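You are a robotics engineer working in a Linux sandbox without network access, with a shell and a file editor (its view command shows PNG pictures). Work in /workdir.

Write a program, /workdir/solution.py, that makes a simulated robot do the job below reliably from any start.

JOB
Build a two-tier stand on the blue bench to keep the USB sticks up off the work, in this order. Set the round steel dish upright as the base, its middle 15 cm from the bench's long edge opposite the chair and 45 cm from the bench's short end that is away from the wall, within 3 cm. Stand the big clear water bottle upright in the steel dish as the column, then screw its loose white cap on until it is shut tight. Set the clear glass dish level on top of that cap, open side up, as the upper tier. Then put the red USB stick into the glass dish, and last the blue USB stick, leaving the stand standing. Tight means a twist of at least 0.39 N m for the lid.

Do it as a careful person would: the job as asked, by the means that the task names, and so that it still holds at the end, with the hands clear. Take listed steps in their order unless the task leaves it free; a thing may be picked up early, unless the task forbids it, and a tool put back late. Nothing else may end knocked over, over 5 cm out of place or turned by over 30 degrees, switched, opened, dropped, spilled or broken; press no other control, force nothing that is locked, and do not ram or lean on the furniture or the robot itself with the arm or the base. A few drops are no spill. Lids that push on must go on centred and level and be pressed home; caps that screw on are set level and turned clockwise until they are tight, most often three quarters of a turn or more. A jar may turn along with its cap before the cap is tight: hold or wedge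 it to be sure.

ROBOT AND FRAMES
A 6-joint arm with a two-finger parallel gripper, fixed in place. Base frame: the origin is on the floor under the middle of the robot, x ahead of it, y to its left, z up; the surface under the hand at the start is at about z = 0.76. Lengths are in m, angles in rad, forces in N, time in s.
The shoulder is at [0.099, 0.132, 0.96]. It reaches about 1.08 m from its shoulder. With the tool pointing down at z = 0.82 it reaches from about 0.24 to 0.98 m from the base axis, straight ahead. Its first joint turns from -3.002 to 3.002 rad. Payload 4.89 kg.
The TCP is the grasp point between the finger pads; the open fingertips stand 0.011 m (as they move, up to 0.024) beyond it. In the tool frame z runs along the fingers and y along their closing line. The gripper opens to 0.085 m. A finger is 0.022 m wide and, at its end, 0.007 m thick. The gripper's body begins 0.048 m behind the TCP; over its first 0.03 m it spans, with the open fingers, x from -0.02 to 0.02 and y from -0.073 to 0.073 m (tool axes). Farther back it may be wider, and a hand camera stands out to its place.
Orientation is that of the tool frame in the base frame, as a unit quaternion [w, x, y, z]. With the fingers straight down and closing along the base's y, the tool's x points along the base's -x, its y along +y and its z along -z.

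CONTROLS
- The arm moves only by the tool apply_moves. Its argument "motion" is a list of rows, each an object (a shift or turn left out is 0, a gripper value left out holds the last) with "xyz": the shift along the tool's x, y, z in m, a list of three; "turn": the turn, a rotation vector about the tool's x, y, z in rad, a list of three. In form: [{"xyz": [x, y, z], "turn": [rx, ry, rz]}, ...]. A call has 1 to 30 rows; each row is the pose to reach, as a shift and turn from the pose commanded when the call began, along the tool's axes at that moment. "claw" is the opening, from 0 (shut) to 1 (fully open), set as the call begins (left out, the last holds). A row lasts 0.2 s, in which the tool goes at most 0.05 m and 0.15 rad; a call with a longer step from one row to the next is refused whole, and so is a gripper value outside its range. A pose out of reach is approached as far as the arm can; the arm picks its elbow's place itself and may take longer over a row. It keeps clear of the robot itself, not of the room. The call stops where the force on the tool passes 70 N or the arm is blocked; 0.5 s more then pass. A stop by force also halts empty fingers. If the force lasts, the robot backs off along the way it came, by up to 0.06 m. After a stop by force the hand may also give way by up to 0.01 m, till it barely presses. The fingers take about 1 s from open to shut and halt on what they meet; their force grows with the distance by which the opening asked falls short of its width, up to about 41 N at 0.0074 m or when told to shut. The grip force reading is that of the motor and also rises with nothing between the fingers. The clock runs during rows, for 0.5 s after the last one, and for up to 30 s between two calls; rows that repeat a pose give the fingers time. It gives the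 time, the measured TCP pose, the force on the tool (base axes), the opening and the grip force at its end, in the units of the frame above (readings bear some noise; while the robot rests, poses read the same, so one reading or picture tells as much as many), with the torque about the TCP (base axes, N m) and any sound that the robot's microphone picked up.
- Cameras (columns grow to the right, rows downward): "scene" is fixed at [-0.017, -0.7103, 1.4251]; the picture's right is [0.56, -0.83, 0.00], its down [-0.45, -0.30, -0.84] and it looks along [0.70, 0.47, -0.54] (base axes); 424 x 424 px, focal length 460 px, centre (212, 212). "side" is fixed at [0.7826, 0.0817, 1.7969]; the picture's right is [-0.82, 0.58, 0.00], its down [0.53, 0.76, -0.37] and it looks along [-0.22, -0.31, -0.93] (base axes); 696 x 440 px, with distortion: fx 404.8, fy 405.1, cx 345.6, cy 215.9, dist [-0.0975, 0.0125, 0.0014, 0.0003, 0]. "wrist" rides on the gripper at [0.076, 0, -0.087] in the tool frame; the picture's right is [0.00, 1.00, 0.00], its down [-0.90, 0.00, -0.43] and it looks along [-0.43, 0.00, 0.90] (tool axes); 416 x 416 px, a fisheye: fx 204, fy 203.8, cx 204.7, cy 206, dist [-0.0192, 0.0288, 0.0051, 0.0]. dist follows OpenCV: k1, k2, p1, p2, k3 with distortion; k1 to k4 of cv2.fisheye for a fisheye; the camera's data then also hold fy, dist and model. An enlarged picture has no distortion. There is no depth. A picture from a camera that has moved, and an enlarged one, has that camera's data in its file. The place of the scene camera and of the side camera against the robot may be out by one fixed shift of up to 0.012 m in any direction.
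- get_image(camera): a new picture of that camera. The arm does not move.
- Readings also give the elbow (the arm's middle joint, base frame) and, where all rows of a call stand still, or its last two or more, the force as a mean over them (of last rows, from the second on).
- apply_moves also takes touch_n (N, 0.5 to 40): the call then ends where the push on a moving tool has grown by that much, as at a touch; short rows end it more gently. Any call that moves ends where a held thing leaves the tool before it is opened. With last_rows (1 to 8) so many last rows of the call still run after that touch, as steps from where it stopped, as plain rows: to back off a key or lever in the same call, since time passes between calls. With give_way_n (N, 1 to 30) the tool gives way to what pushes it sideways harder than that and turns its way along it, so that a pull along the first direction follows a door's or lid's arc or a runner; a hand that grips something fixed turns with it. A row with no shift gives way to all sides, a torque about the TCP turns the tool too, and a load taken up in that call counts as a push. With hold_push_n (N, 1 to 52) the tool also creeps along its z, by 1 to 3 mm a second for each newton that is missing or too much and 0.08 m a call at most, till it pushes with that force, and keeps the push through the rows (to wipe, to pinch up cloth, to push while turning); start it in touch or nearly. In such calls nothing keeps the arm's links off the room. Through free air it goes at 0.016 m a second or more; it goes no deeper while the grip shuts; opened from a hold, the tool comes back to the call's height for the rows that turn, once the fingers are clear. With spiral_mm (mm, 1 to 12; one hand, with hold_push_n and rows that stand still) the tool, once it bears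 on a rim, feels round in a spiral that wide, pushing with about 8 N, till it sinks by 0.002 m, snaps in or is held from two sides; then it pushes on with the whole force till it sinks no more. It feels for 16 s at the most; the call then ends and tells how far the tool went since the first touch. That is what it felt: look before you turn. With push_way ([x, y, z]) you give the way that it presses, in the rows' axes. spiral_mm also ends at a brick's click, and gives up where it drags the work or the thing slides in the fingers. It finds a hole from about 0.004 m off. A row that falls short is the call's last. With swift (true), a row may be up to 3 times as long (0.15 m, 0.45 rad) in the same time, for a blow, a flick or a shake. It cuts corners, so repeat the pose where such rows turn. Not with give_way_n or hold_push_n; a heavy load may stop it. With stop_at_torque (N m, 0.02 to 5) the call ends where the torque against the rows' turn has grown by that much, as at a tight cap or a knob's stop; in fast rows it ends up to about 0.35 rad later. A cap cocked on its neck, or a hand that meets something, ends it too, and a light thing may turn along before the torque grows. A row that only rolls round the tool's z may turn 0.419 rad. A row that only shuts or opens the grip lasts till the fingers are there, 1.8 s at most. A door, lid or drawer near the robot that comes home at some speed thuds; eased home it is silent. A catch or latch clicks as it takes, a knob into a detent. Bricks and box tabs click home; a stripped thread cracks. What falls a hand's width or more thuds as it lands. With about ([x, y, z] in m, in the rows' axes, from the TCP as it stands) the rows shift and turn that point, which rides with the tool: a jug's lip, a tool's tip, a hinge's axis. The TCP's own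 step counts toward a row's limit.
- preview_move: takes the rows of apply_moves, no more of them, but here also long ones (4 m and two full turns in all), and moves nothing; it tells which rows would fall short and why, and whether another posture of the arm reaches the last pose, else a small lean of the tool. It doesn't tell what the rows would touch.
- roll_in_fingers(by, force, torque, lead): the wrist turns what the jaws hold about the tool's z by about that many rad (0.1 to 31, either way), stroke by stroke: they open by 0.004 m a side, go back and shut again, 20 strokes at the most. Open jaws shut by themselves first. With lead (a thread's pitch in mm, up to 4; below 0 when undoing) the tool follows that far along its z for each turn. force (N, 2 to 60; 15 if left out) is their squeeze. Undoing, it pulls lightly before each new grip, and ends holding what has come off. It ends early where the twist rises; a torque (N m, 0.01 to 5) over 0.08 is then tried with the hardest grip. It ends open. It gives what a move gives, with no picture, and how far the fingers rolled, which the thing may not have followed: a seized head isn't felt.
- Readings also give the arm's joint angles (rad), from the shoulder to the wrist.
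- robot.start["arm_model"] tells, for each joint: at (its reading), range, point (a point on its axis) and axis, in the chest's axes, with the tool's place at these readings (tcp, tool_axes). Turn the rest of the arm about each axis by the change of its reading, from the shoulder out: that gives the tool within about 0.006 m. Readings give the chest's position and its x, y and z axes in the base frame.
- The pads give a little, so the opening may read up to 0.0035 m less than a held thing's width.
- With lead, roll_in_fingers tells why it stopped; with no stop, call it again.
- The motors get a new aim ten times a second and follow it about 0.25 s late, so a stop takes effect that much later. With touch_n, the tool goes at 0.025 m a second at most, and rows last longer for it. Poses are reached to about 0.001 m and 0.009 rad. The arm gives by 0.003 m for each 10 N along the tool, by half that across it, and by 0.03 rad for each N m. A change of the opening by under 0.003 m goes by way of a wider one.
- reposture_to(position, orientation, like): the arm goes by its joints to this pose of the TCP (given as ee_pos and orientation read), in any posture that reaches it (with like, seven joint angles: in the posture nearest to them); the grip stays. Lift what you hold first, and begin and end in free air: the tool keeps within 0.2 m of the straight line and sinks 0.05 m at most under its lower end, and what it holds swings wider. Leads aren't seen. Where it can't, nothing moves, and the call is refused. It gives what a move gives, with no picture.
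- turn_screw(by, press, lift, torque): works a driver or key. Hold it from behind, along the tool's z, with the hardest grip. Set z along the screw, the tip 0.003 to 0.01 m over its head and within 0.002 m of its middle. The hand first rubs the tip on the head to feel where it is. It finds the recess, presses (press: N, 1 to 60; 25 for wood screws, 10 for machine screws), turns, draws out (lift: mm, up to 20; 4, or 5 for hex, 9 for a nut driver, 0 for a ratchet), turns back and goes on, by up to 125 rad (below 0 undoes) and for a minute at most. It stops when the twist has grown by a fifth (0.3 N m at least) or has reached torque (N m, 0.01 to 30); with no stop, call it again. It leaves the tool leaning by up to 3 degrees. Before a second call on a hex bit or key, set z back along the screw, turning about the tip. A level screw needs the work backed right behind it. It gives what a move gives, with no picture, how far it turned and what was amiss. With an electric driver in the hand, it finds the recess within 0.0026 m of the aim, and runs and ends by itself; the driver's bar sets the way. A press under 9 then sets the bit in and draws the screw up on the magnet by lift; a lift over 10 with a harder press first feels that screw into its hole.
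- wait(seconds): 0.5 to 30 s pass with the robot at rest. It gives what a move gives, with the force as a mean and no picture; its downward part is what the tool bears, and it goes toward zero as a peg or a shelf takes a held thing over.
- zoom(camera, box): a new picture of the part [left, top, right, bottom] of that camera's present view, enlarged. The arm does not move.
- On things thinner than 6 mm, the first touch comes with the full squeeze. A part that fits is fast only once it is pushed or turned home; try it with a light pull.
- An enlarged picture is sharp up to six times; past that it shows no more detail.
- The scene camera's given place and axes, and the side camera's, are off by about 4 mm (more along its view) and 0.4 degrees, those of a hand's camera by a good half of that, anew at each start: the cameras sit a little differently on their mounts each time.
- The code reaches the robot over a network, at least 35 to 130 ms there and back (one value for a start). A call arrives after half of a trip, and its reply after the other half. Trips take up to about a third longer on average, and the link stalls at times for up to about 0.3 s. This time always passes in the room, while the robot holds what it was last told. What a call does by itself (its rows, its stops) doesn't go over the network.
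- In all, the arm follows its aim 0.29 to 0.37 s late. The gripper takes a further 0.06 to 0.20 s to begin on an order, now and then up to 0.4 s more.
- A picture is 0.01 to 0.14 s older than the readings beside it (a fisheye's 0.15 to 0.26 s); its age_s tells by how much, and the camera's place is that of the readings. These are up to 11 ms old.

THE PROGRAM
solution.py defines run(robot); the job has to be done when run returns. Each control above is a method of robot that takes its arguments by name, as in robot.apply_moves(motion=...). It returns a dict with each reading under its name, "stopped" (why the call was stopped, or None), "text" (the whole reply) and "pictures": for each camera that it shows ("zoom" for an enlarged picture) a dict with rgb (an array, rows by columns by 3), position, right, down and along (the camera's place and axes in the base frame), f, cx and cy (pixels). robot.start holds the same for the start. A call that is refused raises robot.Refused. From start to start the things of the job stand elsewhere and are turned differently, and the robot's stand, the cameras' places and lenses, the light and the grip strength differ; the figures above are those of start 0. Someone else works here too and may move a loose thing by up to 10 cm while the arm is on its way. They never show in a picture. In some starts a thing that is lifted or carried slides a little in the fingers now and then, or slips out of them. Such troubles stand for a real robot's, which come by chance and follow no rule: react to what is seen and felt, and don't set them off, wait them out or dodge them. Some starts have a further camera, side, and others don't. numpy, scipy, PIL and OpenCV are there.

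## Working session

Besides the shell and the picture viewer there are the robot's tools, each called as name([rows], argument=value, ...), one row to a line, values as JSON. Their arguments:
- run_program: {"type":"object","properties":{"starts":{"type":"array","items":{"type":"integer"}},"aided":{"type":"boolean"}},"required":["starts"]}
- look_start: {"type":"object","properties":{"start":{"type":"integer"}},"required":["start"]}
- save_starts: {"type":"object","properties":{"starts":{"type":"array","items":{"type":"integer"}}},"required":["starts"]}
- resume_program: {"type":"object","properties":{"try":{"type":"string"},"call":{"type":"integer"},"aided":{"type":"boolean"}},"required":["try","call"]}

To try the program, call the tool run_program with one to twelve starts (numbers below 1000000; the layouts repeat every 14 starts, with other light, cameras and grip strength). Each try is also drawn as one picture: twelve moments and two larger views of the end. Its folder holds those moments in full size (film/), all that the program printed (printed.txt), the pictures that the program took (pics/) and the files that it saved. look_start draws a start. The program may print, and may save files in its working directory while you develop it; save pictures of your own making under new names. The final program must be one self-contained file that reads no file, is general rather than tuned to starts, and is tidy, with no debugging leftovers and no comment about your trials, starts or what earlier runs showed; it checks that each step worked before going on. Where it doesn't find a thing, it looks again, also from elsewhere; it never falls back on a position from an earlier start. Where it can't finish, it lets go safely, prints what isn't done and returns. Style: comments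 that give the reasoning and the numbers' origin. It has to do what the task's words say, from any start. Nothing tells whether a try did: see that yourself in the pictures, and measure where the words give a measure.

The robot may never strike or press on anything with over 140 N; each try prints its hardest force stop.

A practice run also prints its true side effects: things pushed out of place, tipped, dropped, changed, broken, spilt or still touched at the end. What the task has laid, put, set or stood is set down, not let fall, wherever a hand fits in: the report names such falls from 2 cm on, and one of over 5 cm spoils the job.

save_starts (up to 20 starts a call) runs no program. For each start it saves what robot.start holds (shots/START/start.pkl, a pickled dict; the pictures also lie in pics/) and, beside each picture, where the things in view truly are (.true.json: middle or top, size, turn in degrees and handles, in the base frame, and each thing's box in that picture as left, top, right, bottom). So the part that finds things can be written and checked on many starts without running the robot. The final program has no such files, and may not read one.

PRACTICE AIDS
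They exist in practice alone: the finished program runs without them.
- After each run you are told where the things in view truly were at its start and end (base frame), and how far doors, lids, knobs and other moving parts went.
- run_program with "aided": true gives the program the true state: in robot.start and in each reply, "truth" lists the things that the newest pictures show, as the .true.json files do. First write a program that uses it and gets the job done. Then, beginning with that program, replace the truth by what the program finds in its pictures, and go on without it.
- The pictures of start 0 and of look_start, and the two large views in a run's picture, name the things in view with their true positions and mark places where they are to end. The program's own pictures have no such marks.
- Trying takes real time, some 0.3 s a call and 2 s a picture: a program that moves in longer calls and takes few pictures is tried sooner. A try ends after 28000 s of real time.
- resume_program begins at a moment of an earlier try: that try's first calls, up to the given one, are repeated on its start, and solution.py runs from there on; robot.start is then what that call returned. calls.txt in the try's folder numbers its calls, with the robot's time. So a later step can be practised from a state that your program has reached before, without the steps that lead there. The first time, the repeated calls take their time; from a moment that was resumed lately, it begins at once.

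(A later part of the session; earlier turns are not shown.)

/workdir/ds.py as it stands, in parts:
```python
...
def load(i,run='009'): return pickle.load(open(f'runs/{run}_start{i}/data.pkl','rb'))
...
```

View /workdir/runs/033_start1000/film.png

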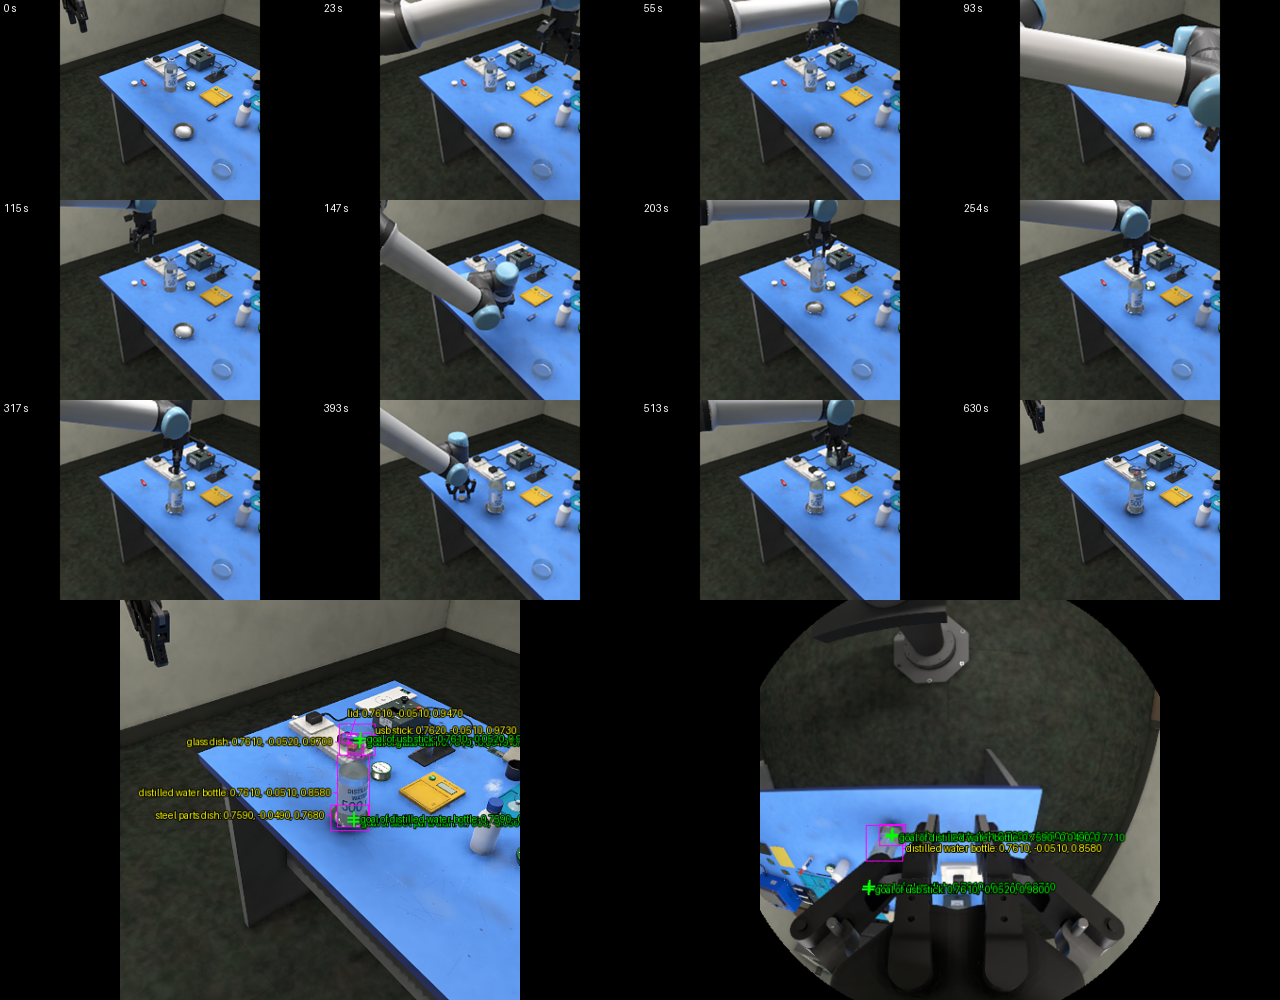

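run_program(starts=[1012,1013,2014,2015,2016,2017,2018,2019,2020,2021,2022,2023])

```text
start 1012: the program ran to its end; ended at 488 s after 274 calls; force stops 0; side effects: none; picture: runs/034_start1012/film.png
truly, at the start (base frame, m): steel parts dish middle [0.742, -0.086, 0.768], turned 48.0 degrees; bare bench strip top [0.79, -0.6, 0.76], turned 90.0 degrees; distilled water bottle middle [0.693, 0.098, 0.854], turned -71.0 degrees; glass dish middle [0.823, -0.626, 0.775], turned -104.0 degrees; lid middle [0.77, 0.17, 0.768], turned 90.0 degrees; usb stick middle [0.691, 0.246, 0.764], turned 82.0 degrees; usb stick middle [0.829, -0.342, 0.764], turned -9.0 degrees
truly, at the end (base frame, m): steel parts dish middle [0.808, -0.102, 0.768], turned 43.0 degrees; bare bench strip top [0.79, -0.6, 0.76], turned 90.0 degrees; distilled water bottle middle [0.808, -0.104, 0.858], turned -51.0 degrees; glass dish middle [0.808, -0.104, 0.97], turned -85.0 degrees; lid middle [0.808, -0.104, 0.947], turned -74.0 degrees; usb stick middle [0.808, -0.105, 0.964], turned 166.0 degrees; usb stick middle [0.808, -0.105, 0.973], turned -91.0 degrees
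truly, parts that move: battery test button slides from 0 (shut) to 2 (open) mm: -0 at the start, -0 to -0 on the way, -0 at the end; soldering station dial turns from 0 (shut) to 240 (open) degrees: 0 at the start, 0 to 0 on the way, 0 at the end; soldering station power switch turns from -12 (shut) to 12 (open) degrees: -12 at the start, -12 to -12 on the way, -12 at the end; straight tweezers leg turns from 0 (shut) to 2 (open) degrees: -0 at the start, -0 to -0 on the way, -0 at the end
The stand is built.

start 1013: the program ran to its end; ended at 508 s after 272 calls; force stops 0; side effects: none; picture: runs/034_start1013/film.png
truly, at the start (base frame, m): steel parts dish middle [0.693, -0.499, 0.768], turned 177.0 degrees; bare bench strip top [0.79, -0.65, 0.76], turned 90.0 degrees; distilled water bottle middle [0.872, -0.032, 0.854], turned 166.0 degrees; glass dish middle [0.785, -0.637, 0.775], turned 81.0 degrees; lid middle [0.77, 0.12, 0.768], turned 90.0 degrees; usb stick middle [0.744, -0.031, 0.764], turned 79.0 degrees; usb stick middle [0.883, -0.174, 0.764], turned 96.0 degrees
truly, at the end (base frame, m): steel parts dish middle [0.809, -0.149, 0.768], turned -170.0 degrees; bare bench strip top [0.79, -0.65, 0.76], turned 90.0 degrees; distilled water bottle middle [0.809, -0.152, 0.858], turned 126.0 degrees; glass dish middle [0.808, -0.152, 0.97], turned 96.0 degrees; lid middle [0.809, -0.152, 0.947], turned -58.0 degrees; usb stick middle [0.807, -0.153, 0.964], turned 151.0 degrees; usb stick middle [0.809, -0.153, 0.973], turned 48.0 degrees
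truly, parts that move: battery test button slides from 0 (shut) to 2 (open) mm: -0 at the start, -0 to -0 on the way, -0 at the end; soldering station dial turns from 0 (shut) to 240 (open) degrees: 0 at the start, 0 to 0 on the way, 0 at the end; soldering station power switch turns from -12 (shut) to 12 (open) degrees: -12 at the start, -12 to -12 on the way, -12 at the end; straight tweezers leg turns from 0 (shut) to 2 (open) degrees: -0 at the start, -0 to -0 on the way, -0 at the end
The stand is built.

start 2014: the program ran to its end; ended at 483 s after 271 calls; force stops 0; side effects: none; picture: runs/034_start2014/film.png
truly, at the start (base frame, m): steel parts dish middle [0.725, -0.171, 0.768], turned 121.0 degrees; bare bench strip top [0.74, -0.55, 0.76], turned 90.0 degrees; distilled water bottle middle [0.792, 0.152, 0.854], turned -119.0 degrees; glass dish middle [0.8, -0.589, 0.775], turned -34.0 degrees; lid middle [0.72, 0.22, 0.768], turned 90.0 degrees; usb stick middle [0.63, -0.037, 0.764], turned -68.0 degrees; usb stick middle [0.849, -0.189, 0.764], turned 146.0 degrees
truly, at the end (base frame, m): steel parts dish middle [0.761, -0.048, 0.768], turned 119.0 degrees; bare bench strip top [0.74, -0.55, 0.76], turned 90.0 degrees; distilled water bottle middle [0.761, -0.049, 0.858], turned -130.0 degrees; glass dish middle [0.762, -0.048, 0.97], turned -34.0 degrees; lid middle [0.761, -0.049, 0.947], turned -104.0 degrees; usb stick middle [0.761, -0.049, 0.964], turned -30.0 degrees; usb stick middle [0.761, -0.048, 0.973], turned -131.0 degrees
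truly, parts that move: battery test button slides from 0 (shut) to 2 (open) mm: -0 at the start, -0 to -0 on the way, -0 at the end; soldering station dial turns from 0 (shut) to 240 (open) degrees: 0 at the start, 0 to 0 on the way, 0 at the end; soldering station power switch turns from -12 (shut) to 12 (open) degrees: -12 at the start, -12 to -12 on the way, -12 at the end; straight tweezers leg turns from 0 (shut) to 2 (open) degrees: -0 at the start, -0 to -0 on the way, -0 at the end
set the steel dish as the base: the fingers missed the steel dish
The stand is built.

start 2015: the program ran to its end; ended at 537 s after 309 calls; force stops 0; side effects: none; picture: runs/034_start2015/film.png
truly, at the start (base frame, m): steel parts dish middle [0.833, -0.332, 0.768], turned 97.0 degrees; bare bench strip top [0.74, -0.6, 0.76], turned 90.0 degrees; distilled water bottle middle [0.651, 0.225, 0.854], turned -1.0 degrees; glass dish middle [0.728, -0.557, 0.775], turned 169.0 degrees; lid middle [0.72, 0.17, 0.768], turned 90.0 degrees; usb stick middle [0.633, 0.017, 0.764], turned 68.0 degrees; usb stick middle [0.67, -0.12, 0.764], turned 158.0 degrees
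truly, at the end (base frame, m): steel parts dish middle [0.758, -0.096, 0.768], turned 93.0 degrees; bare bench strip top [0.74, -0.6, 0.76], turned 90.0 degrees; distilled water bottle middle [0.758, -0.097, 0.858], turned -65.0 degrees; glass dish middle [0.759, -0.097, 0.97], turned 154.0 degrees; lid middle [0.758, -0.097, 0.947], turned -84.0 degrees; usb stick middle [0.758, -0.097, 0.964], turned 150.0 degrees; usb stick middle [0.759, -0.097, 0.973], turned -131.0 degrees
truly, parts that move: soldering station dial turns from 0 (shut) to 240 (open) degrees: 0 at the start, 0 to 0 on the way, 0 at the end; battery test button slides from 0 (shut) to 2 (open) mm: -0 at the start, -0 to -0 on the way, -0 at the end; soldering station power switch turns from -12 (shut) to 12 (open) degrees: -12 at the start, -12 to -12 on the way, -12 at the end; straight tweezers leg turns from 0 (shut) to 2 (open) degrees: -0 at the start, -0 to -0 on the way, -0 at the end
set the steel dish as the base: the fingers missed the steel dish
The stand is built.

start 2016: the program ran to its end; ended at 466 s after 264 calls; force stops 0; side effects: none; picture: runs/034_start2016/film.png
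truly, at the start (base frame, m): steel parts dish middle [0.713, -0.139, 0.768], turned -83.0 degrees; bare bench strip top [0.69, -0.6, 0.76], turned 90.0 degrees; distilled water bottle middle [0.764, 0.024, 0.854], turned -66.0 degrees; glass dish middle [0.616, -0.594, 0.775], turned -82.0 degrees; lid middle [0.67, 0.17, 0.768], turned 90.0 degrees; usb stick middle [0.682, 0.089, 0.764], turned -91.0 degrees; usb stick middle [0.79, -0.262, 0.764], turned 78.0 degrees; lid middle [0.87, -0.335, 0.878], turned 100.0 degrees; solder reel middle [0.88, -0.02, 0.772], turned 90.0 degrees; alcohol bottle middle [0.87, -0.335, 0.821], turned 100.0 degrees; soldering station plug middle [0.875, 0.11, 0.794], turned 90.0 degrees
truly, at the end (base frame, m): steel parts dish middle [0.71, -0.098, 0.768], turned -93.0 degrees; bare bench strip top [0.69, -0.6, 0.76], turned 90.0 degrees; distilled water bottle middle [0.712, -0.101, 0.858], turned -56.0 degrees; glass dish middle [0.712, -0.102, 0.97], turned -97.0 degrees; lid middle [0.712, -0.101, 0.947], turned 172.0 degrees; usb stick middle [0.712, -0.102, 0.964], turned -15.0 degrees; usb stick middle [0.711, -0.102, 0.973], turned 90.0 degrees; lid middle [0.87, -0.335, 0.878], turned 100.0 degrees; solder reel middle [0.88, -0.02, 0.772], turned 90.0 degrees; alcohol bottle middle [0.87, -0.335, 0.821], turned 100.0 degrees; soldering station plug middle [0.875, 0.11, 0.794], turned 90.0 degrees
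truly, parts that move: soldering station power switch turns from -12 (shut) to 12 (open) degrees: -12 at the start, -12 to -12 on the way, -12 at the end; soldering station dial turns from 0 (shut) to 240 (open) degrees: 0 at the start, 0 to 0 on the way, 0 at the end; battery test button slides from 0 (shut) to 2 (open) mm: -0 at the start, -0 to -0 on the way, -0 at the end; straight tweezers leg turns from 0 (shut) to 2 (open) degrees: -0 at the start, -0 to -0 on the way, -0 at the end
set the steel dish as the base: the fingers missed the steel dish
The stand is built.

start 2017: the program ran to its end; ended at 461 s after 256 calls; force stops 0; side effects: none; picture: runs/034_start2017/film.png
truly, at the start (base frame, m): steel parts dish middle [0.736, -0.241, 0.768], turned -86.0 degrees; bare bench strip top [0.74, -0.65, 0.76], turned 90.0 degrees; distilled water bottle middle [0.765, -0.048, 0.854], turned -165.0 degrees; glass dish middle [0.658, -0.651, 0.775], turned 55.0 degrees; lid middle [0.72, 0.12, 0.768], turned 90.0 degrees; usb stick middle [0.653, 0.148, 0.764], turned 92.0 degrees; usb stick middle [0.768, -0.375, 0.764], turned 162.0 degrees
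truly, at the end (base frame, m): steel parts dish middle [0.76, -0.145, 0.768], turned -73.0 degrees; bare bench strip top [0.74, -0.65, 0.76], turned 90.0 degrees; distilled water bottle middle [0.763, -0.144, 0.858], turned -156.0 degrees; glass dish middle [0.762, -0.145, 0.97], turned 26.0 degrees; lid middle [0.763, -0.144, 0.947], turned -86.0 degrees; usb stick middle [0.761, -0.146, 0.964], turned 167.0 degrees; usb stick middle [0.762, -0.145, 0.973], turned 89.0 degrees
truly, parts that move: soldering station dial turns from 0 (shut) to 240 (open) degrees: 0 at the start, 0 to 0 on the way, 0 at the end; battery test button slides from 0 (shut) to 2 (open) mm: -0 at the start, -0 to -0 on the way, -0 at the end; soldering station power switch turns from -12 (shut) to 12 (open) degrees: -12 at the start, -12 to -12 on the way, -12 at the end; straight tweezers leg turns from 0 (shut) to 2 (open) degrees: -0 at the start, -0 to -0 on the way, -0 at the end
The stand is built.

start 2018: the program ran to its end; ended at 471 s after 273 calls; force stops 0; side effects: none; picture: runs/034_start2018/film.png
truly, at the start (base frame, m): steel parts dish middle [0.754, -0.15, 0.768], turned -166.0 degrees; bare bench strip top [0.74, -0.55, 0.76], turned 90.0 degrees; distilled water bottle middle [0.732, 0.083, 0.854], turned 102.0 degrees; glass dish middle [0.753, -0.595, 0.775], turned -179.0 degrees; lid middle [0.72, 0.22, 0.768], turned 90.0 degrees; usb stick middle [0.631, -0.007, 0.764], turned -42.0 degrees; usb stick middle [0.801, -0.281, 0.764], turned 57.0 degrees
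truly, at the end (base frame, m): steel parts dish middle [0.76, -0.047, 0.768], turned -153.0 degrees; bare bench strip top [0.74, -0.55, 0.76], turned 90.0 degrees; distilled water bottle middle [0.76, -0.049, 0.858], turned 98.0 degrees; glass dish middle [0.759, -0.047, 0.97], turned -149.0 degrees; lid middle [0.76, -0.049, 0.947], turned -97.0 degrees; usb stick middle [0.758, -0.05, 0.964], turned -15.0 degrees; usb stick middle [0.759, -0.048, 0.973], turned 92.0 degrees
truly, parts that move: soldering station dial turns from 0 (shut) to 240 (open) degrees: 0 at the start, 0 to 0 on the way, 0 at the end; battery test button slides from 0 (shut) to 2 (open) mm: -0 at the start, -0 to -0 on the way, -0 at the end; soldering station power switch turns from -12 (shut) to 12 (open) degrees: -12 at the start, -12 to -12 on the way, -12 at the end; straight tweezers leg turns from 0 (shut) to 2 (open) degrees: -0 at the start, -0 to -0 on the way, -0 at the end
The stand is built.

start 2019: the program ran to its end; ended at 485 s after 274 calls; force stops 0; side effects: none; picture: runs/034_start2019/film.png
truly, at the start (base frame, m): steel parts dish middle [0.881, -0.128, 0.768], turned -165.0 degrees; bare bench strip top [0.79, -0.6, 0.76], turned 90.0 degrees; distilled water bottle middle [0.871, 0.114, 0.854], turned -161.0 degrees; glass dish middle [0.811, -0.583, 0.775], turned 172.0 degrees; lid middle [0.77, 0.17, 0.768], turned 90.0 degrees; usb stick middle [0.719, -0.108, 0.764], turned 70.0 degrees; usb stick middle [0.896, -0.255, 0.764], turned 85.0 degrees
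truly, at the end (base frame, m): steel parts dish middle [0.811, -0.098, 0.768], turned -166.0 degrees; bare bench strip top [0.79, -0.6, 0.76], turned 90.0 degrees; distilled water bottle middle [0.813, -0.099, 0.858], turned 174.0 degrees; glass dish middle [0.812, -0.099, 0.97], turned -172.0 degrees; lid middle [0.813, -0.099, 0.947], turned -87.0 degrees; usb stick middle [0.812, -0.099, 0.964], turned 166.0 degrees; usb stick middle [0.813, -0.099, 0.973], turned 86.0 degrees
truly, parts that move: battery test button slides from 0 (shut) to 2 (open) mm: -0 at the start, -0 to -0 on the way, -0 at the end; soldering station power switch turns from -12 (shut) to 12 (open) degrees: -12 at the start, -12 to -12 on the way, -12 at the end; soldering station dial turns from 0 (shut) to 240 (open) degrees: 0 at the start, 0 to 0 on the way, 0 at the end; straight tweezers leg turns from 0 (shut) to 2 (open) degrees: -0 at the start, -0 to -0 on the way, -0 at the end
The stand is built.

start 2020: the program ran to its end; ended at 577 s after 314 calls; force stops 0; side effects: none; picture: runs/034_start2020/film.png
truly, at the start (base frame, m): steel parts dish middle [0.742, -0.086, 0.768], turned 48.0 degrees; bare bench strip top [0.79, -0.6, 0.76], turned 90.0 degrees; distilled water bottle middle [0.693, 0.098, 0.854], turned -71.0 degrees; glass dish middle [0.823, -0.626, 0.775], turned -104.0 degrees; lid middle [0.77, 0.17, 0.768], turned 90.0 degrees; usb stick middle [0.691, 0.246, 0.764], turned 82.0 degrees; usb stick middle [0.829, -0.342, 0.764], turned -9.0 degrees
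truly, at the end (base frame, m): steel parts dish middle [0.81, -0.097, 0.768], turned 47.0 degrees; bare bench strip top [0.79, -0.6, 0.76], turned 90.0 degrees; distilled water bottle middle [0.81, -0.098, 0.858], turned -38.0 degrees; glass dish middle [0.81, -0.099, 0.97], turned -82.0 degrees; lid middle [0.81, -0.098, 0.947], turned -63.0 degrees; usb stick middle [0.809, -0.1, 0.964], turned 165.0 degrees; usb stick middle [0.81, -0.1, 0.973], turned -94.0 degrees
truly, parts that move: battery test button slides from 0 (shut) to 2 (open) mm: -0 at the start, -0 to -0 on the way, -0 at the end; soldering station dial turns from 0 (shut) to 240 (open) degrees: 0 at the start, 0 to 0 on the way, 0 at the end; soldering station power switch turns from -12 (shut) to 12 (open) degrees: -12 at the start, -12 to -12 on the way, -12 at the end; straight tweezers leg turns from 0 (shut) to 2 (open) degrees: -0 at the start, -0 to -0 on the way, -0 at the end
stand the bottle in it: it slipped out of the fingers
set the glass dish on the cap: the glass dish has slid in the fingers
The stand is built.

start 2021: the program ran to its end; ended at 539 s after 289 calls; force stops 0; side effects: none; picture: runs/034_start2021/film.png
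truly, at the start (base frame, m): steel parts dish middle [0.693, -0.499, 0.768], turned 177.0 degrees; bare bench strip top [0.79, -0.65, 0.76], turned 90.0 degrees; distilled water bottle middle [0.872, -0.032, 0.854], turned 166.0 degrees; glass dish middle [0.785, -0.637, 0.775], turned 81.0 degrees; lid middle [0.77, 0.12, 0.768], turned 90.0 degrees; usb stick middle [0.744, -0.031, 0.764], turned 79.0 degrees; usb stick middle [0.883, -0.174, 0.764], turned 96.0 degrees
truly, at the end (base frame, m): steel parts dish middle [0.809, -0.15, 0.768], turned -171.0 degrees; bare bench strip top [0.79, -0.65, 0.76], turned 90.0 degrees; distilled water bottle middle [0.811, -0.152, 0.858], turned -175.0 degrees; glass dish middle [0.812, -0.152, 0.97], turned 97.0 degrees; lid middle [0.811, -0.152, 0.947], turned -119.0 degrees; usb stick middle [0.811, -0.153, 0.964], turned 150.0 degrees; usb stick middle [0.814, -0.154, 0.973], turned 50.0 degrees
truly, parts that move: battery test button slides from 0 (shut) to 2 (open) mm: -0 at the start, -0 to -0 on the way, -0 at the end; soldering station power switch turns from -12 (shut) to 12 (open) degrees: -12 at the start, -12 to -12 on the way, -12 at the end; soldering station dial turns from 0 (shut) to 240 (open) degrees: 0 at the start, 0 to 0 on the way, 0 at the end; straight tweezers leg turns from 0 (shut) to 2 (open) degrees: -0 at the start, -0 to -0 on the way, -0 at the end
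The stand is built.

start 2022: the program ran to its end; ended at 457 s after 253 calls; force stops 0; side effects: none; picture: runs/034_start2022/film.png
truly, at the start (base frame, m): steel parts dish middle [0.697, -0.175, 0.768], turned 111.0 degrees; bare bench strip top [0.74, -0.55, 0.76], turned 90.0 degrees; distilled water bottle middle [0.84, 0.08, 0.854], turned 17.0 degrees; glass dish middle [0.678, -0.388, 0.775], turned -20.0 degrees; lid middle [0.72, 0.22, 0.768], turned 90.0 degrees; usb stick middle [0.764, 0.206, 0.764], turned 78.0 degrees; usb stick middle [0.853, -0.187, 0.764], turned 1.0 degrees
truly, at the end (base frame, m): steel parts dish middle [0.758, -0.047, 0.768], turned 125.0 degrees; bare bench strip top [0.74, -0.55, 0.76], turned 90.0 degrees; distilled water bottle middle [0.76, -0.048, 0.858], turned -31.0 degrees; glass dish middle [0.76, -0.049, 0.97], turned -36.0 degrees; lid middle [0.76, -0.048, 0.947], turned -67.0 degrees; usb stick middle [0.76, -0.048, 0.964], turned 27.0 degrees; usb stick middle [0.761, -0.048, 0.973], turned -51.0 degrees
truly, parts that move: soldering station dial turns from 0 (shut) to 240 (open) degrees: 0 at the start, 0 to 0 on the way, 0 at the end; battery test button slides from 0 (shut) to 2 (open) mm: -0 at the start, -0 to -0 on the way, -0 at the end; soldering station power switch turns from -12 (shut) to 12 (open) degrees: -12 at the start, -12 to -12 on the way, -12 at the end; straight tweezers leg turns from 0 (shut) to 2 (open) degrees: -0 at the start, -0 to -0 on the way, -0 at the end
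The stand is built.

start 2023: the program ran to its end; ended at 488 s after 275 calls; force stops 0; side effects: none; picture: runs/034_start2023/film.png
truly, at the start (base frame, m): steel parts dish middle [0.642, -0.335, 0.768], turned 1.0 degrees; bare bench strip top [0.74, -0.6, 0.76], turned 90.0 degrees; distilled water bottle middle [0.711, 0.013, 0.854], turned 8.0 degrees; glass dish middle [0.71, -0.458, 0.775], turned -92.0 degrees; lid middle [0.72, 0.17, 0.768], turned 90.0 degrees; usb stick middle [0.636, 0.039, 0.764], turned -72.0 degrees; usb stick middle [0.748, -0.199, 0.764], turned -129.0 degrees
truly, at the end (base frame, m): steel parts dish middle [0.759, -0.096, 0.768], turned 15.0 degrees; bare bench strip top [0.74, -0.6, 0.76], turned 90.0 degrees; distilled water bottle middle [0.76, -0.098, 0.858], turned 26.0 degrees; glass dish middle [0.759, -0.098, 0.97], turned -92.0 degrees; lid middle [0.76, -0.098, 0.947], turned -89.0 degrees; usb stick middle [0.76, -0.097, 0.964], turned -45.0 degrees; usb stick middle [0.76, -0.099, 0.973], turned -146.0 degrees
truly, parts that move: soldering station dial turns from 0 (shut) to 240 (open) degrees: 0 at the start, 0 to 0 on the way, 0 at the end; battery test button slides from 0 (shut) to 2 (open) mm: -0 at the start, -0 to -0 on the way, -0 at the end; soldering station power switch turns from -12 (shut) to 12 (open) degrees: -12 at the start, -12 to -12 on the way, -12 at the end; straight tweezers leg turns from 0 (shut) to 2 (open) degrees: -0 at the start, -0 to -0 on the way, -0 at the end
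The stand is built.
```

```bash
cd /workdir && for s in 1005 1010; do echo == $s; cat runs/033_start$s/printed.txt; wc -l runs/033_start$s/calls.txt; tail -75 runs/033_start$s/calls.txt | cut -c1-200; ls runs/033_start$s/pics | tail -24; done
```

```text
== 1005
put the blue stick in: the fingers missed the blue USB stick
The stand is built.
292 runs/033_start1005/calls.txt
218 357.1 s apply_moves
219 357.1 s zoom
220 360.2 s apply_moves
221 361.1 s apply_moves
222 361.1 s zoom
223 366.1 s apply_moves
224 368.6 s apply_moves
225 369.5 s apply_moves
226 369.5 s zoom
227 371.6 s apply_moves
228 374.1 s apply_moves
229 375.5 s apply_moves
230 377.4 s apply_moves
231 380.3 s apply_moves
232 383.6 s apply_moves
233 387.0 s apply_moves
234 389.9 s apply_moves
235 390.8 s apply_moves
236 391.6 s apply_moves
237 391.7 s zoom
238 392.6 s apply_moves
239 392.7 s zoom
240 395.2 s apply_moves
241 398.0 s apply_moves
242 399.1 s apply_moves
243 401.6 s apply_moves
244 403.9 s apply_moves
245 404.8 s apply_moves
246 404.8 s zoom
247 408.3 s apply_moves
248 409.2 s apply_moves
249 409.2 s zoom
250 413.6 s apply_moves
251 416.1 s apply_moves
252 417.0 s apply_moves
253 417.0 s zoom
254 418.8 s apply_moves
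255 421.5 s apply_moves
256 422.9 s apply_moves
257 424.4 s apply_moves
258 426.9 s apply_moves
259 429.2 s apply_moves
260 432.2 s apply_moves
261 433.1 s apply_moves
262 433.1 s zoom
263 436.7 s apply_moves
264 437.6 s apply_moves
265 437.7 s zoom
266 443.0 s apply_moves
267 443.9 s apply_moves
268 443.9 s zoom
269 445.8 s apply_moves
270 448.3 s apply_moves
271 449.8 s apply_moves
272 451.7 s apply_moves
273 455.5 s apply_moves
274 458.7 s apply_moves
275 462.2 s apply_moves
276 465.1 s apply_moves
277 465.9 s apply_moves
278 466.8 s apply_moves
279 466.9 s zoom
280 467.8 s apply_moves
281 467.8 s zoom
282 469.0 s apply_moves
283 472.8 s apply_moves
284 473.7 s apply_moves
285 476.6 s apply_moves
286 477.8 s apply_moves
287 480.3 s apply_moves
288 483.9 s apply_moves
289 484.8 s apply_moves
290 484.8 s zoom
291 487.8 s apply_moves
292 491.2 s apply_moves
262_zoom.json
262_zoom.png
274_zoom.json
274_zoom.png
276_zoom.json
276_zoom.png
284_zoom.json
284_zoom.png
287_zoom.json
287_zoom.png
291_zoom.json
291_zoom.png
301_zoom.json
301_zoom.png
304_zoom.json
304_zoom.png
307_zoom.json
307_zoom.png
319_zoom.json
319_zoom.png
321_zoom.json
321_zoom.png
331_zoom.json
331_zoom.png
== 1010
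put the blue stick in: the fingers missed the blue USB stick
The stand is built.
270 runs/033_start1010/calls.txt
196 308.2 s apply_moves
197 310.7 s apply_moves
198 312.6 s apply_moves
199 313.4 s apply_moves
200 313.4 s zoom
201 317.7 s apply_moves
202 318.5 s apply_moves
203 319.3 s apply_moves
204 319.3 s zoom
205 324.0 s apply_moves
206 328.6 s apply_moves
207 329.4 s apply_moves
208 329.4 s zoom
209 331.3 s apply_moves
210 333.9 s apply_moves
211 335.3 s apply_moves
212 337.1 s apply_moves
213 339.8 s apply_moves
214 343.0 s apply_moves
215 346.4 s apply_moves
216 349.6 s apply_moves
217 350.5 s apply_moves
218 351.3 s apply_moves
219 351.3 s zoom
220 352.2 s apply_moves
221 352.2 s zoom
222 354.7 s apply_moves
223 357.3 s apply_moves
224 358.3 s apply_moves
225 360.7 s apply_moves
226 363.1 s apply_moves
227 363.9 s apply_moves
228 364.0 s zoom
229 367.3 s apply_moves
230 368.1 s apply_moves
231 368.1 s zoom
232 372.7 s apply_moves
233 375.9 s apply_moves
234 376.8 s apply_moves
235 377.0 s zoom
236 378.8 s apply_moves
237 381.4 s apply_moves
238 382.8 s apply_moves
239 384.2 s apply_moves
240 386.6 s apply_moves
241 389.6 s apply_moves
242 390.4 s apply_moves
243 390.4 s zoom
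244 393.6 s apply_moves
245 394.4 s apply_moves
246 394.4 s zoom
247 399.9 s apply_moves
248 400.7 s apply_moves
249 400.8 s zoom
250 402.6 s apply_moves
251 405.0 s apply_moves
252 406.4 s apply_moves
253 408.2 s apply_moves
254 412.2 s apply_moves
255 416.6 s apply_moves
256 417.5 s apply_moves
257 417.5 s zoom
258 418.4 s apply_moves
259 418.4 s zoom
260 419.5 s apply_moves
261 421.7 s apply_moves
262 422.5 s apply_moves
263 425.1 s apply_moves
264 426.3 s apply_moves
265 428.8 s apply_moves
266 432.3 s apply_moves
267 433.1 s apply_moves
268 433.1 s zoom
269 436.0 s apply_moves
270 438.8 s apply_moves
242_zoom.json
242_zoom.png
254_zoom.json
254_zoom.png
256_zoom.json
256_zoom.png
264_zoom.json
264_zoom.png
267_zoom.json
267_zoom.png
271_zoom.json
271_zoom.png
280_zoom.json
280_zoom.png
283_zoom.json
283_zoom.png
286_zoom.json
286_zoom.png
295_zoom.json
295_zoom.png
297_zoom.json
297_zoom.png
307_zoom.json
307_zoom.png
```

```bash
cd /workdir && cat runs/034_start2014/pics/$(ls runs/034_start2014/pics | grep json | sed -n 30p); echo; for s in 2014 2015 2016; do echo == $s; ls runs/034_start$s/pics | grep png | tr '\n' ' '; echo; sed -n 75,125p runs/034_start$s/calls.txt | tr '\n' ';'; echo; done
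```

```text
{"position": [0.8466, -0.187, 1.0899], "right": [0.9642, 0.265, 0.0026], "down": [0.2377, -0.8694, 0.4333], "along": [0.117, -0.4172, -0.9012], "f": 284.7, "cx": 209.7, "cy": 405.2, "age_s": 0.228}
== 2014
000_scene.png 000_side.png 000_wrist.png 001_wrist.png 004_zoom.png 007_wrist.png 010_zoom.png 012_wrist.png 016_zoom.png 018_wrist.png 022_zoom.png 024_wrist.png 027_zoom.png 030_wrist.png 033_zoom.png 035_wrist.png 039_zoom.png 041_wrist.png 045_zoom.png 047_wrist.png 052_zoom.png 056_zoom.png 059_zoom.png 063_zoom.png 067_zoom.png 071_zoom.png 074_zoom.png 078_zoom.png 082_zoom.png 086_zoom.png 090_zoom.png 093_zoom.png 097_zoom.png 101_zoom.png 105_zoom.png 115_zoom.png 118_zoom.png 133_zoom.png 137_zoom.png 142_zoom.png 151_zoom.png 153_zoom.png 162_zoom.png 165_zoom.png 170_zoom.png 179_zoom.png 181_zoom.png 196_zoom.png 219_zoom.png 223_zoom.png 227_zoom.png 236_zoom.png 238_zoom.png 249_zoom.png 253_zoom.png 258_zoom.png 270_zoom.png 272_zoom.png 279_zoom.png 282_zoom.png 287_zoom.png 296_zoom.png 298_zoom.png 307_zoom.png 
75 113.7 s zoom;76 116.4 s apply_moves;77 117.4 s apply_moves;78 117.4 s zoom;79 125.1 s apply_moves;80 126.0 s apply_moves;81 126.0 s zoom;82 139.5 s apply_moves;83 140.4 s apply_moves;84 140.5 s zoom;85 142.6 s apply_moves;86 145.2 s apply_moves;87 146.1 s apply_moves;88 146.2 s zoom;89 147.3 s apply_moves;90 149.8 s apply_moves;91 151.1 s apply_moves;92 152.5 s apply_moves;93 155.1 s apply_moves;94 157.7 s apply_moves;95 158.7 s apply_moves;96 158.7 s zoom;97 161.4 s apply_moves;98 162.4 s apply_moves;99 162.4 s zoom;100 163.5 s apply_moves;101 166.3 s apply_moves;102 167.8 s apply_moves;103 169.7 s apply_moves;104 172.1 s apply_moves;105 173.4 s apply_moves;106 176.3 s apply_moves;107 177.5 s apply_moves;108 180.0 s apply_moves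;109 182.6 s apply_moves;110 183.6 s apply_moves;111 183.6 s zoom;112 186.4 s apply_moves;113 187.3 s apply_moves;114 188.3 s apply_moves;115 188.3 s zoom;116 190.1 s apply_moves;117 192.2 s apply_moves;118 193.2 s apply_moves;119 193.2 s zoom;120 194.2 s apply_moves;121 196.8 s apply_moves;122 198.3 s apply_moves;123 200.6 s apply_moves;124 204.2 s apply_moves;125 206.3 s apply_moves;
== 2015
000_scene.png 000_side.png 000_wrist.png 001_wrist.png 004_zoom.png 006_wrist.png 010_zoom.png 012_wrist.png 016_zoom.png 018_wrist.png 022_zoom.png 024_wrist.png 027_zoom.png 030_wrist.png 033_zoom.png 035_wrist.png 039_zoom.png 041_wrist.png 044_zoom.png 047_wrist.png 051_zoom.png 055_zoom.png 058_zoom.png 062_zoom.png 066_zoom.png 070_zoom.png 073_zoom.png 077_zoom.png 082_zoom.png 086_zoom.png 089_zoom.png 093_zoom.png 097_zoom.png 101_zoom.png 106_zoom.png 122_zoom.png 126_zoom.png 135_zoom.png 139_zoom.png 154_zoom.png 157_zoom.png 161_zoom.png 171_zoom.png 173_zoom.png 182_zoom.png 185_zoom.png 190_zoom.png 199_zoom.png 201_zoom.png 235_zoom.png 258_zoom.png 261_zoom.png 264_zoom.png 273_zoom.png 275_zoom.png 286_zoom.png 289_zoom.png 294_zoom.png 306_zoom.png 308_zoom.png 317_zoom.png 320_zoom.png 325_zoom.png 336_zoom.png 339_zoom.png 348_zoom.png 
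75 105.1 s zoom;76 112.1 s apply_moves;77 112.9 s apply_moves;78 113.0 s zoom;79 120.1 s apply_moves;80 120.9 s apply_moves;81 121.0 s zoom;82 133.9 s apply_moves;83 134.8 s apply_moves;84 134.8 s zoom;85 141.0 s apply_moves;86 144.3 s apply_moves;87 145.2 s apply_moves;88 145.3 s zoom;89 147.4 s apply_moves;90 150.0 s apply_moves;91 151.5 s apply_moves;92 153.3 s apply_moves;93 155.8 s apply_moves;94 157.6 s apply_moves;95 158.8 s apply_moves;96 161.8 s apply_moves;97 163.0 s apply_moves;98 165.4 s apply_moves;99 169.2 s apply_moves;100 170.0 s apply_moves;101 170.1 s zoom;102 171.6 s apply_moves;103 174.4 s apply_moves;104 175.3 s apply_moves;105 175.3 s zoom;106 176.3 s apply_moves;107 178.7 s apply_moves;108 180.0 s apply_moves;109 181.2 s apply_moves;110 183.7 s apply_moves;111 186.6 s apply_moves;112 187.5 s apply_moves;113 187.5 s zoom;114 190.7 s apply_moves;115 191.5 s apply_moves;116 191.6 s zoom;117 192.7 s apply_moves;118 195.3 s apply_moves;119 196.8 s apply_moves;120 198.6 s apply_moves;121 201.4 s apply_moves;122 203.5 s apply_moves;123 204.7 s apply_moves;124 207.7 s apply_moves;125 208.9 s apply_moves;
== 2016
000_scene.png 000_side.png 000_wrist.png 001_wrist.png 004_zoom.png 006_wrist.png 010_zoom.png 012_wrist.png 016_zoom.png 018_wrist.png 022_zoom.png 024_wrist.png 027_zoom.png 030_wrist.png 033_zoom.png 035_wrist.png 039_zoom.png 041_wrist.png 045_zoom.png 047_wrist.png 051_zoom.png 055_zoom.png 058_zoom.png 062_zoom.png 066_zoom.png 070_zoom.png 073_zoom.png 077_zoom.png 081_zoom.png 085_zoom.png 089_zoom.png 092_zoom.png 096_zoom.png 100_zoom.png 104_zoom.png 114_zoom.png 117_zoom.png 133_zoom.png 136_zoom.png 140_zoom.png 149_zoom.png 151_zoom.png 160_zoom.png 163_zoom.png 168_zoom.png 177_zoom.png 179_zoom.png 190_zoom.png 214_zoom.png 217_zoom.png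 221_zoom.png 230_zoom.png 232_zoom.png 242_zoom.png 246_zoom.png 250_zoom.png 262_zoom.png 264_zoom.png 272_zoom.png 275_zoom.png 280_zoom.png 288_zoom.png 290_zoom.png 300_zoom.png 
75 115.1 s apply_moves;76 116.0 s apply_moves;77 116.2 s zoom;78 122.8 s apply_moves;79 123.7 s apply_moves;80 123.8 s zoom;81 136.3 s apply_moves;82 137.2 s apply_moves;83 137.3 s zoom;84 139.3 s apply_moves;85 142.3 s apply_moves;86 143.2 s apply_moves;87 143.3 s zoom;88 144.3 s apply_moves;89 146.9 s apply_moves;90 148.2 s apply_moves;91 149.5 s apply_moves;92 152.1 s apply_moves;93 154.7 s apply_moves;94 155.7 s apply_moves;95 155.7 s zoom;96 158.6 s apply_moves;97 159.6 s apply_moves;98 159.6 s zoom;99 160.7 s apply_moves;100 163.4 s apply_moves;101 164.7 s apply_moves;102 166.7 s apply_moves;103 169.0 s apply_moves;104 171.1 s apply_moves;105 172.4 s apply_moves;106 175.3 s apply_moves;107 176.6 s apply_moves;108 179.1 s apply_moves;109 181.8 s apply_moves;110 182.7 s apply_moves;111 182.8 s zoom;112 185.3 s apply_moves;113 186.3 s apply_moves;114 186.3 s zoom;115 188.1 s apply_moves;116 190.2 s apply_moves;117 191.2 s apply_moves;118 191.2 s zoom;119 192.2 s apply_moves;120 194.8 s apply_moves;121 196.3 s apply_moves;122 198.6 s apply_moves;123 202.6 s apply_moves;124 203.6 s apply_moves;125 203.6 s zoom;
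```

```bash
cd /workdir && cat > miss_sheet.py <<'E'
import json, numpy as np
from PIL import Image, ImageDraw
sets=[("034_start2014",[101,105,115,118]),("034_start2015",[126,135,139,154]),("034_start2016",[100,104,114,117]),("033_start1005",[287,291,301,304]),("033_start1010",[267,271,280,283])]
W=260
im=Image.new("RGB",(W*4,W*len(sets)))
for r,(d,ids) in enumerate(sets):
    for c,i in enumerate(ids):
        p=f"runs/{d}/pics/{i:03d}_zoom"
        a=Image.open(p+".png").convert("RGB").resize((W,W))
        j=json.load(open(p+".json"))
        ImageDraw.Draw(a).text((3,3),f"{d[-4:]} {i} cam {np.round(j['position'],3)}",fill=(255,255,0))
        im.paste(a,(c*W,r*W))
im.save("miss_sheet.png")
E
python miss_sheet.py
```

```text
(no output)
```

View /workdir/miss_sheet.png

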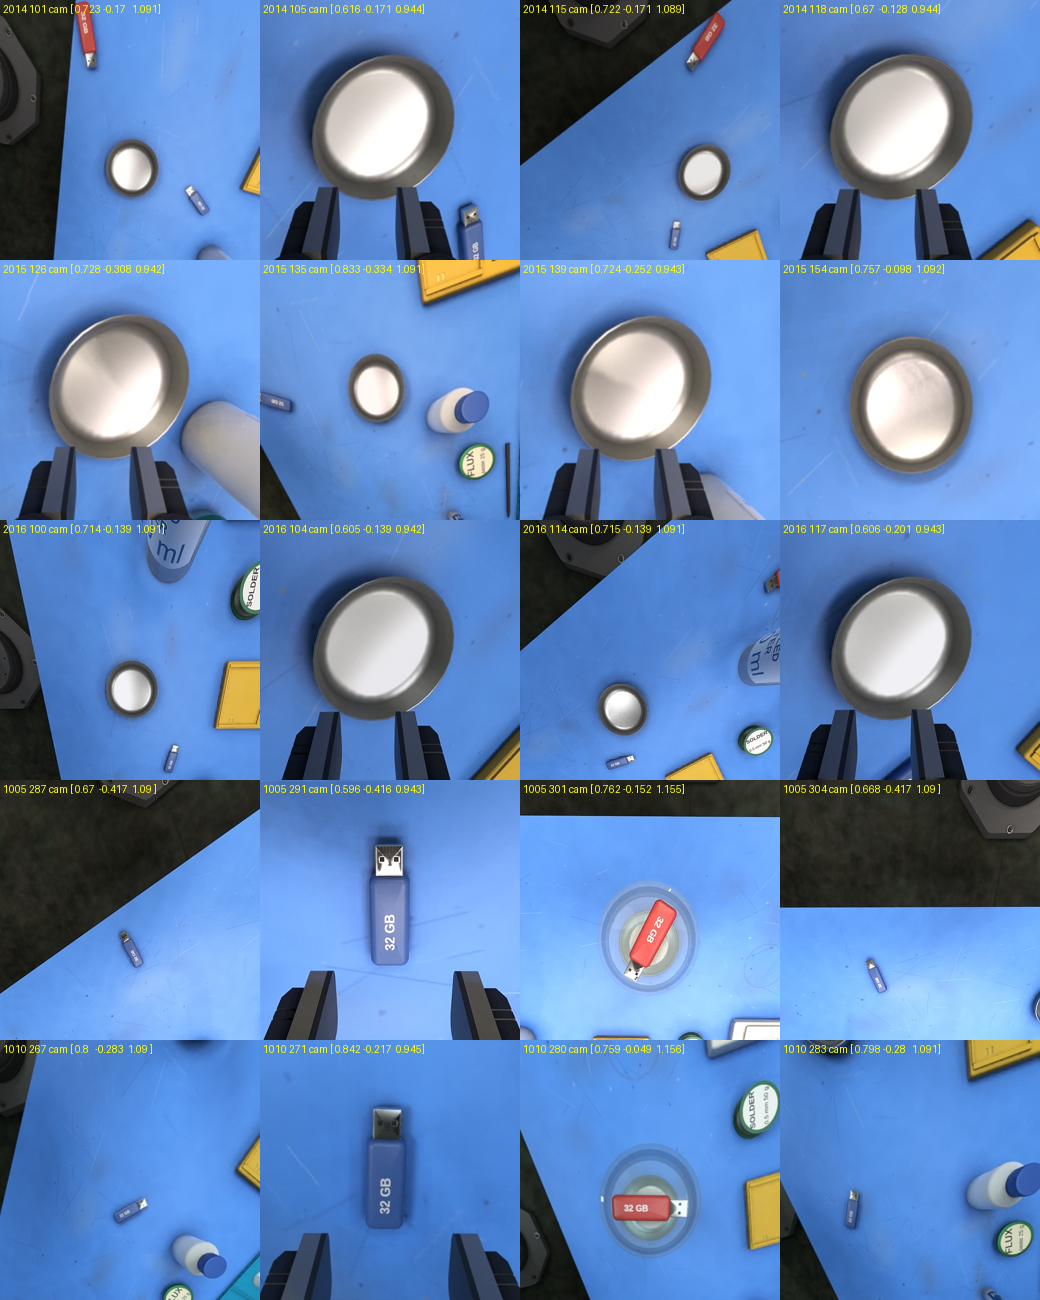

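```bash
cd /workdir && ls && ls runs | head -60 | tr '\n' ' ' && echo && sed -n 118,200p runs/034_start2022/calls.txt | tr '\n' ';'
```

```text
aid.py
base.py
cal009.pkl
dev.py
ds.py
ed.py
ev.py
evf.sh
exp_drop.py
exp_edge.py
exp_flip.py
exp_flip2.py
exp_lib.py
exp_palm.py
exp_perch.py
final.py
final_solution.py
h1.py
h2.py
h3.py
lg.py
miss_sheet.png
miss_sheet.py
mk.sh
mkx.sh
mont.py
p1.py
p2.py
p3.py
p4.py
parts
parts_v1
parts_v2
parts_v3
parts_v4
pics
replay.py
runs
shapes_try.py
shots
solution.py
st22.pkl
st7.pkl
start0
summ.py
t1.py
t10.py
t11.py
t12.py
t13.py
t14.py
t15.py
t16.py
t17.py
t2.py
t3.py
t4.py
t5.py
t6.py
t7.py
t8.py
t9.py
v
002_start0 003_start0 004_start0 005_start0 006_start0 007_start0 008_start0 009_start0 009_start1 009_start10 009_start11 009_start2 009_start3 009_start4 009_start5 009_start6 009_start7 009_start8 009_start9 010_start0 011_start0 012_start0 013_start0 014_start0 015_start1 015_start2 015_start3 015_start4 015_start5 015_start6 016_start3 017_start3 018_start10 018_start11 018_start12 018_start13 018_start7 018_start8 018_start9 019_start10 019_start7 020_start7 021_start7 022_start20 022_start21 022_start22 022_start23 022_start24 022_start25 022_start26 022_start27 022_start28 022_start29 022_start30 022_start31 023_start22 024_start0 024_start6 024_start8 025_start0 
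118 194.2 s apply_moves;119 196.5 s apply_moves;120 199.3 s apply_moves;121 200.7 s apply_moves;122 203.3 s apply_moves;123 205.4 s apply_moves;124 206.3 s apply_moves;125 206.4 s zoom;126 209.5 s apply_moves;127 210.5 s apply_moves;128 210.5 s zoom;129 215.3 s apply_moves;130 217.7 s apply_moves;131 218.7 s apply_moves;132 218.8 s zoom;133 219.8 s apply_moves;134 222.5 s apply_moves;135 224.1 s apply_moves;136 226.1 s apply_moves;137 229.2 s apply_moves;138 234.9 s apply_moves;139 235.9 s apply_moves;140 235.9 s zoom;141 237.0 s apply_moves;142 237.1 s zoom;143 239.9 s apply_moves;144 242.0 s apply_moves;145 243.0 s apply_moves;146 247.0 s apply_moves;147 253.2 s apply_moves;148 254.5 s apply_moves;149 257.1 s apply_moves;150 259.4 s apply_moves;151 260.4 s apply_moves;152 260.4 s zoom;153 262.1 s apply_moves;154 268.5 s apply_moves;155 270.7 s apply_moves;156 274.4 s apply_moves;157 277.2 s apply_moves;158 278.8 s apply_moves;159 280.4 s apply_moves;160 281.9 s apply_moves;161 283.5 s apply_moves;162 285.1 s apply_moves;163 286.7 s apply_moves;164 288.2 s apply_moves;165 289.8 s apply_moves;166 291.4 s apply_moves;167 292.9 s apply_moves;168 294.5 s apply_moves;169 297.4 s apply_moves;170 299.7 s apply_moves;171 300.7 s apply_moves;172 300.8 s zoom;173 304.2 s apply_moves;174 305.2 s apply_moves;175 305.2 s zoom;176 308.5 s apply_moves;177 309.4 s apply_moves;178 309.5 s zoom;179 310.9 s apply_moves;180 313.4 s apply_moves;181 315.4 s apply_moves;182 317.4 s apply_moves;183 321.5 s apply_moves;184 325.5 s apply_moves;185 328.9 s apply_moves;186 331.2 s apply_moves;187 332.2 s apply_moves;188 333.1 s apply_moves;189 333.2 s zoom;190 334.2 s apply_moves;191 334.3 s zoom;192 335.7 s apply_moves;193 337.8 s apply_moves;194 338.8 s apply_moves;195 340.4 s apply_moves;196 343.3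 s apply_moves;197 344.7 s apply_moves;198 347.3 s apply_moves;199 349.4 s apply_moves;200 350.4 s apply_moves;
```

```bash
cd /workdir && for d in runs/00*; do if [ -f $d/solution.py ]; then echo "$d $(wc -l < $d/solution.py) lines, printed $(wc -l < $d/printed.txt)"; fi; done | head -50
```

```text
runs/002_start0 71 lines, printed 70
runs/003_start0 90 lines, printed 47
runs/004_start0 76 lines, printed 23
runs/005_start0 78 lines, printed 60
runs/006_start0 83 lines, printed 16
runs/007_start0 90 lines, printed 38
runs/008_start0 91 lines, printed 32
runs/009_start0 112 lines, printed 0
runs/009_start1 112 lines, printed 0
runs/009_start10 112 lines, printed 0
runs/009_start11 112 lines, printed 0
runs/009_start2 112 lines, printed 0
runs/009_start3 112 lines, printed 0
runs/009_start4 112 lines, printed 0
runs/009_start5 112 lines, printed 0
runs/009_start6 112 lines, printed 0
runs/009_start7 112 lines, printed 0
runs/009_start8 112 lines, printed 0
runs/009_start9 112 lines, printed 0
```

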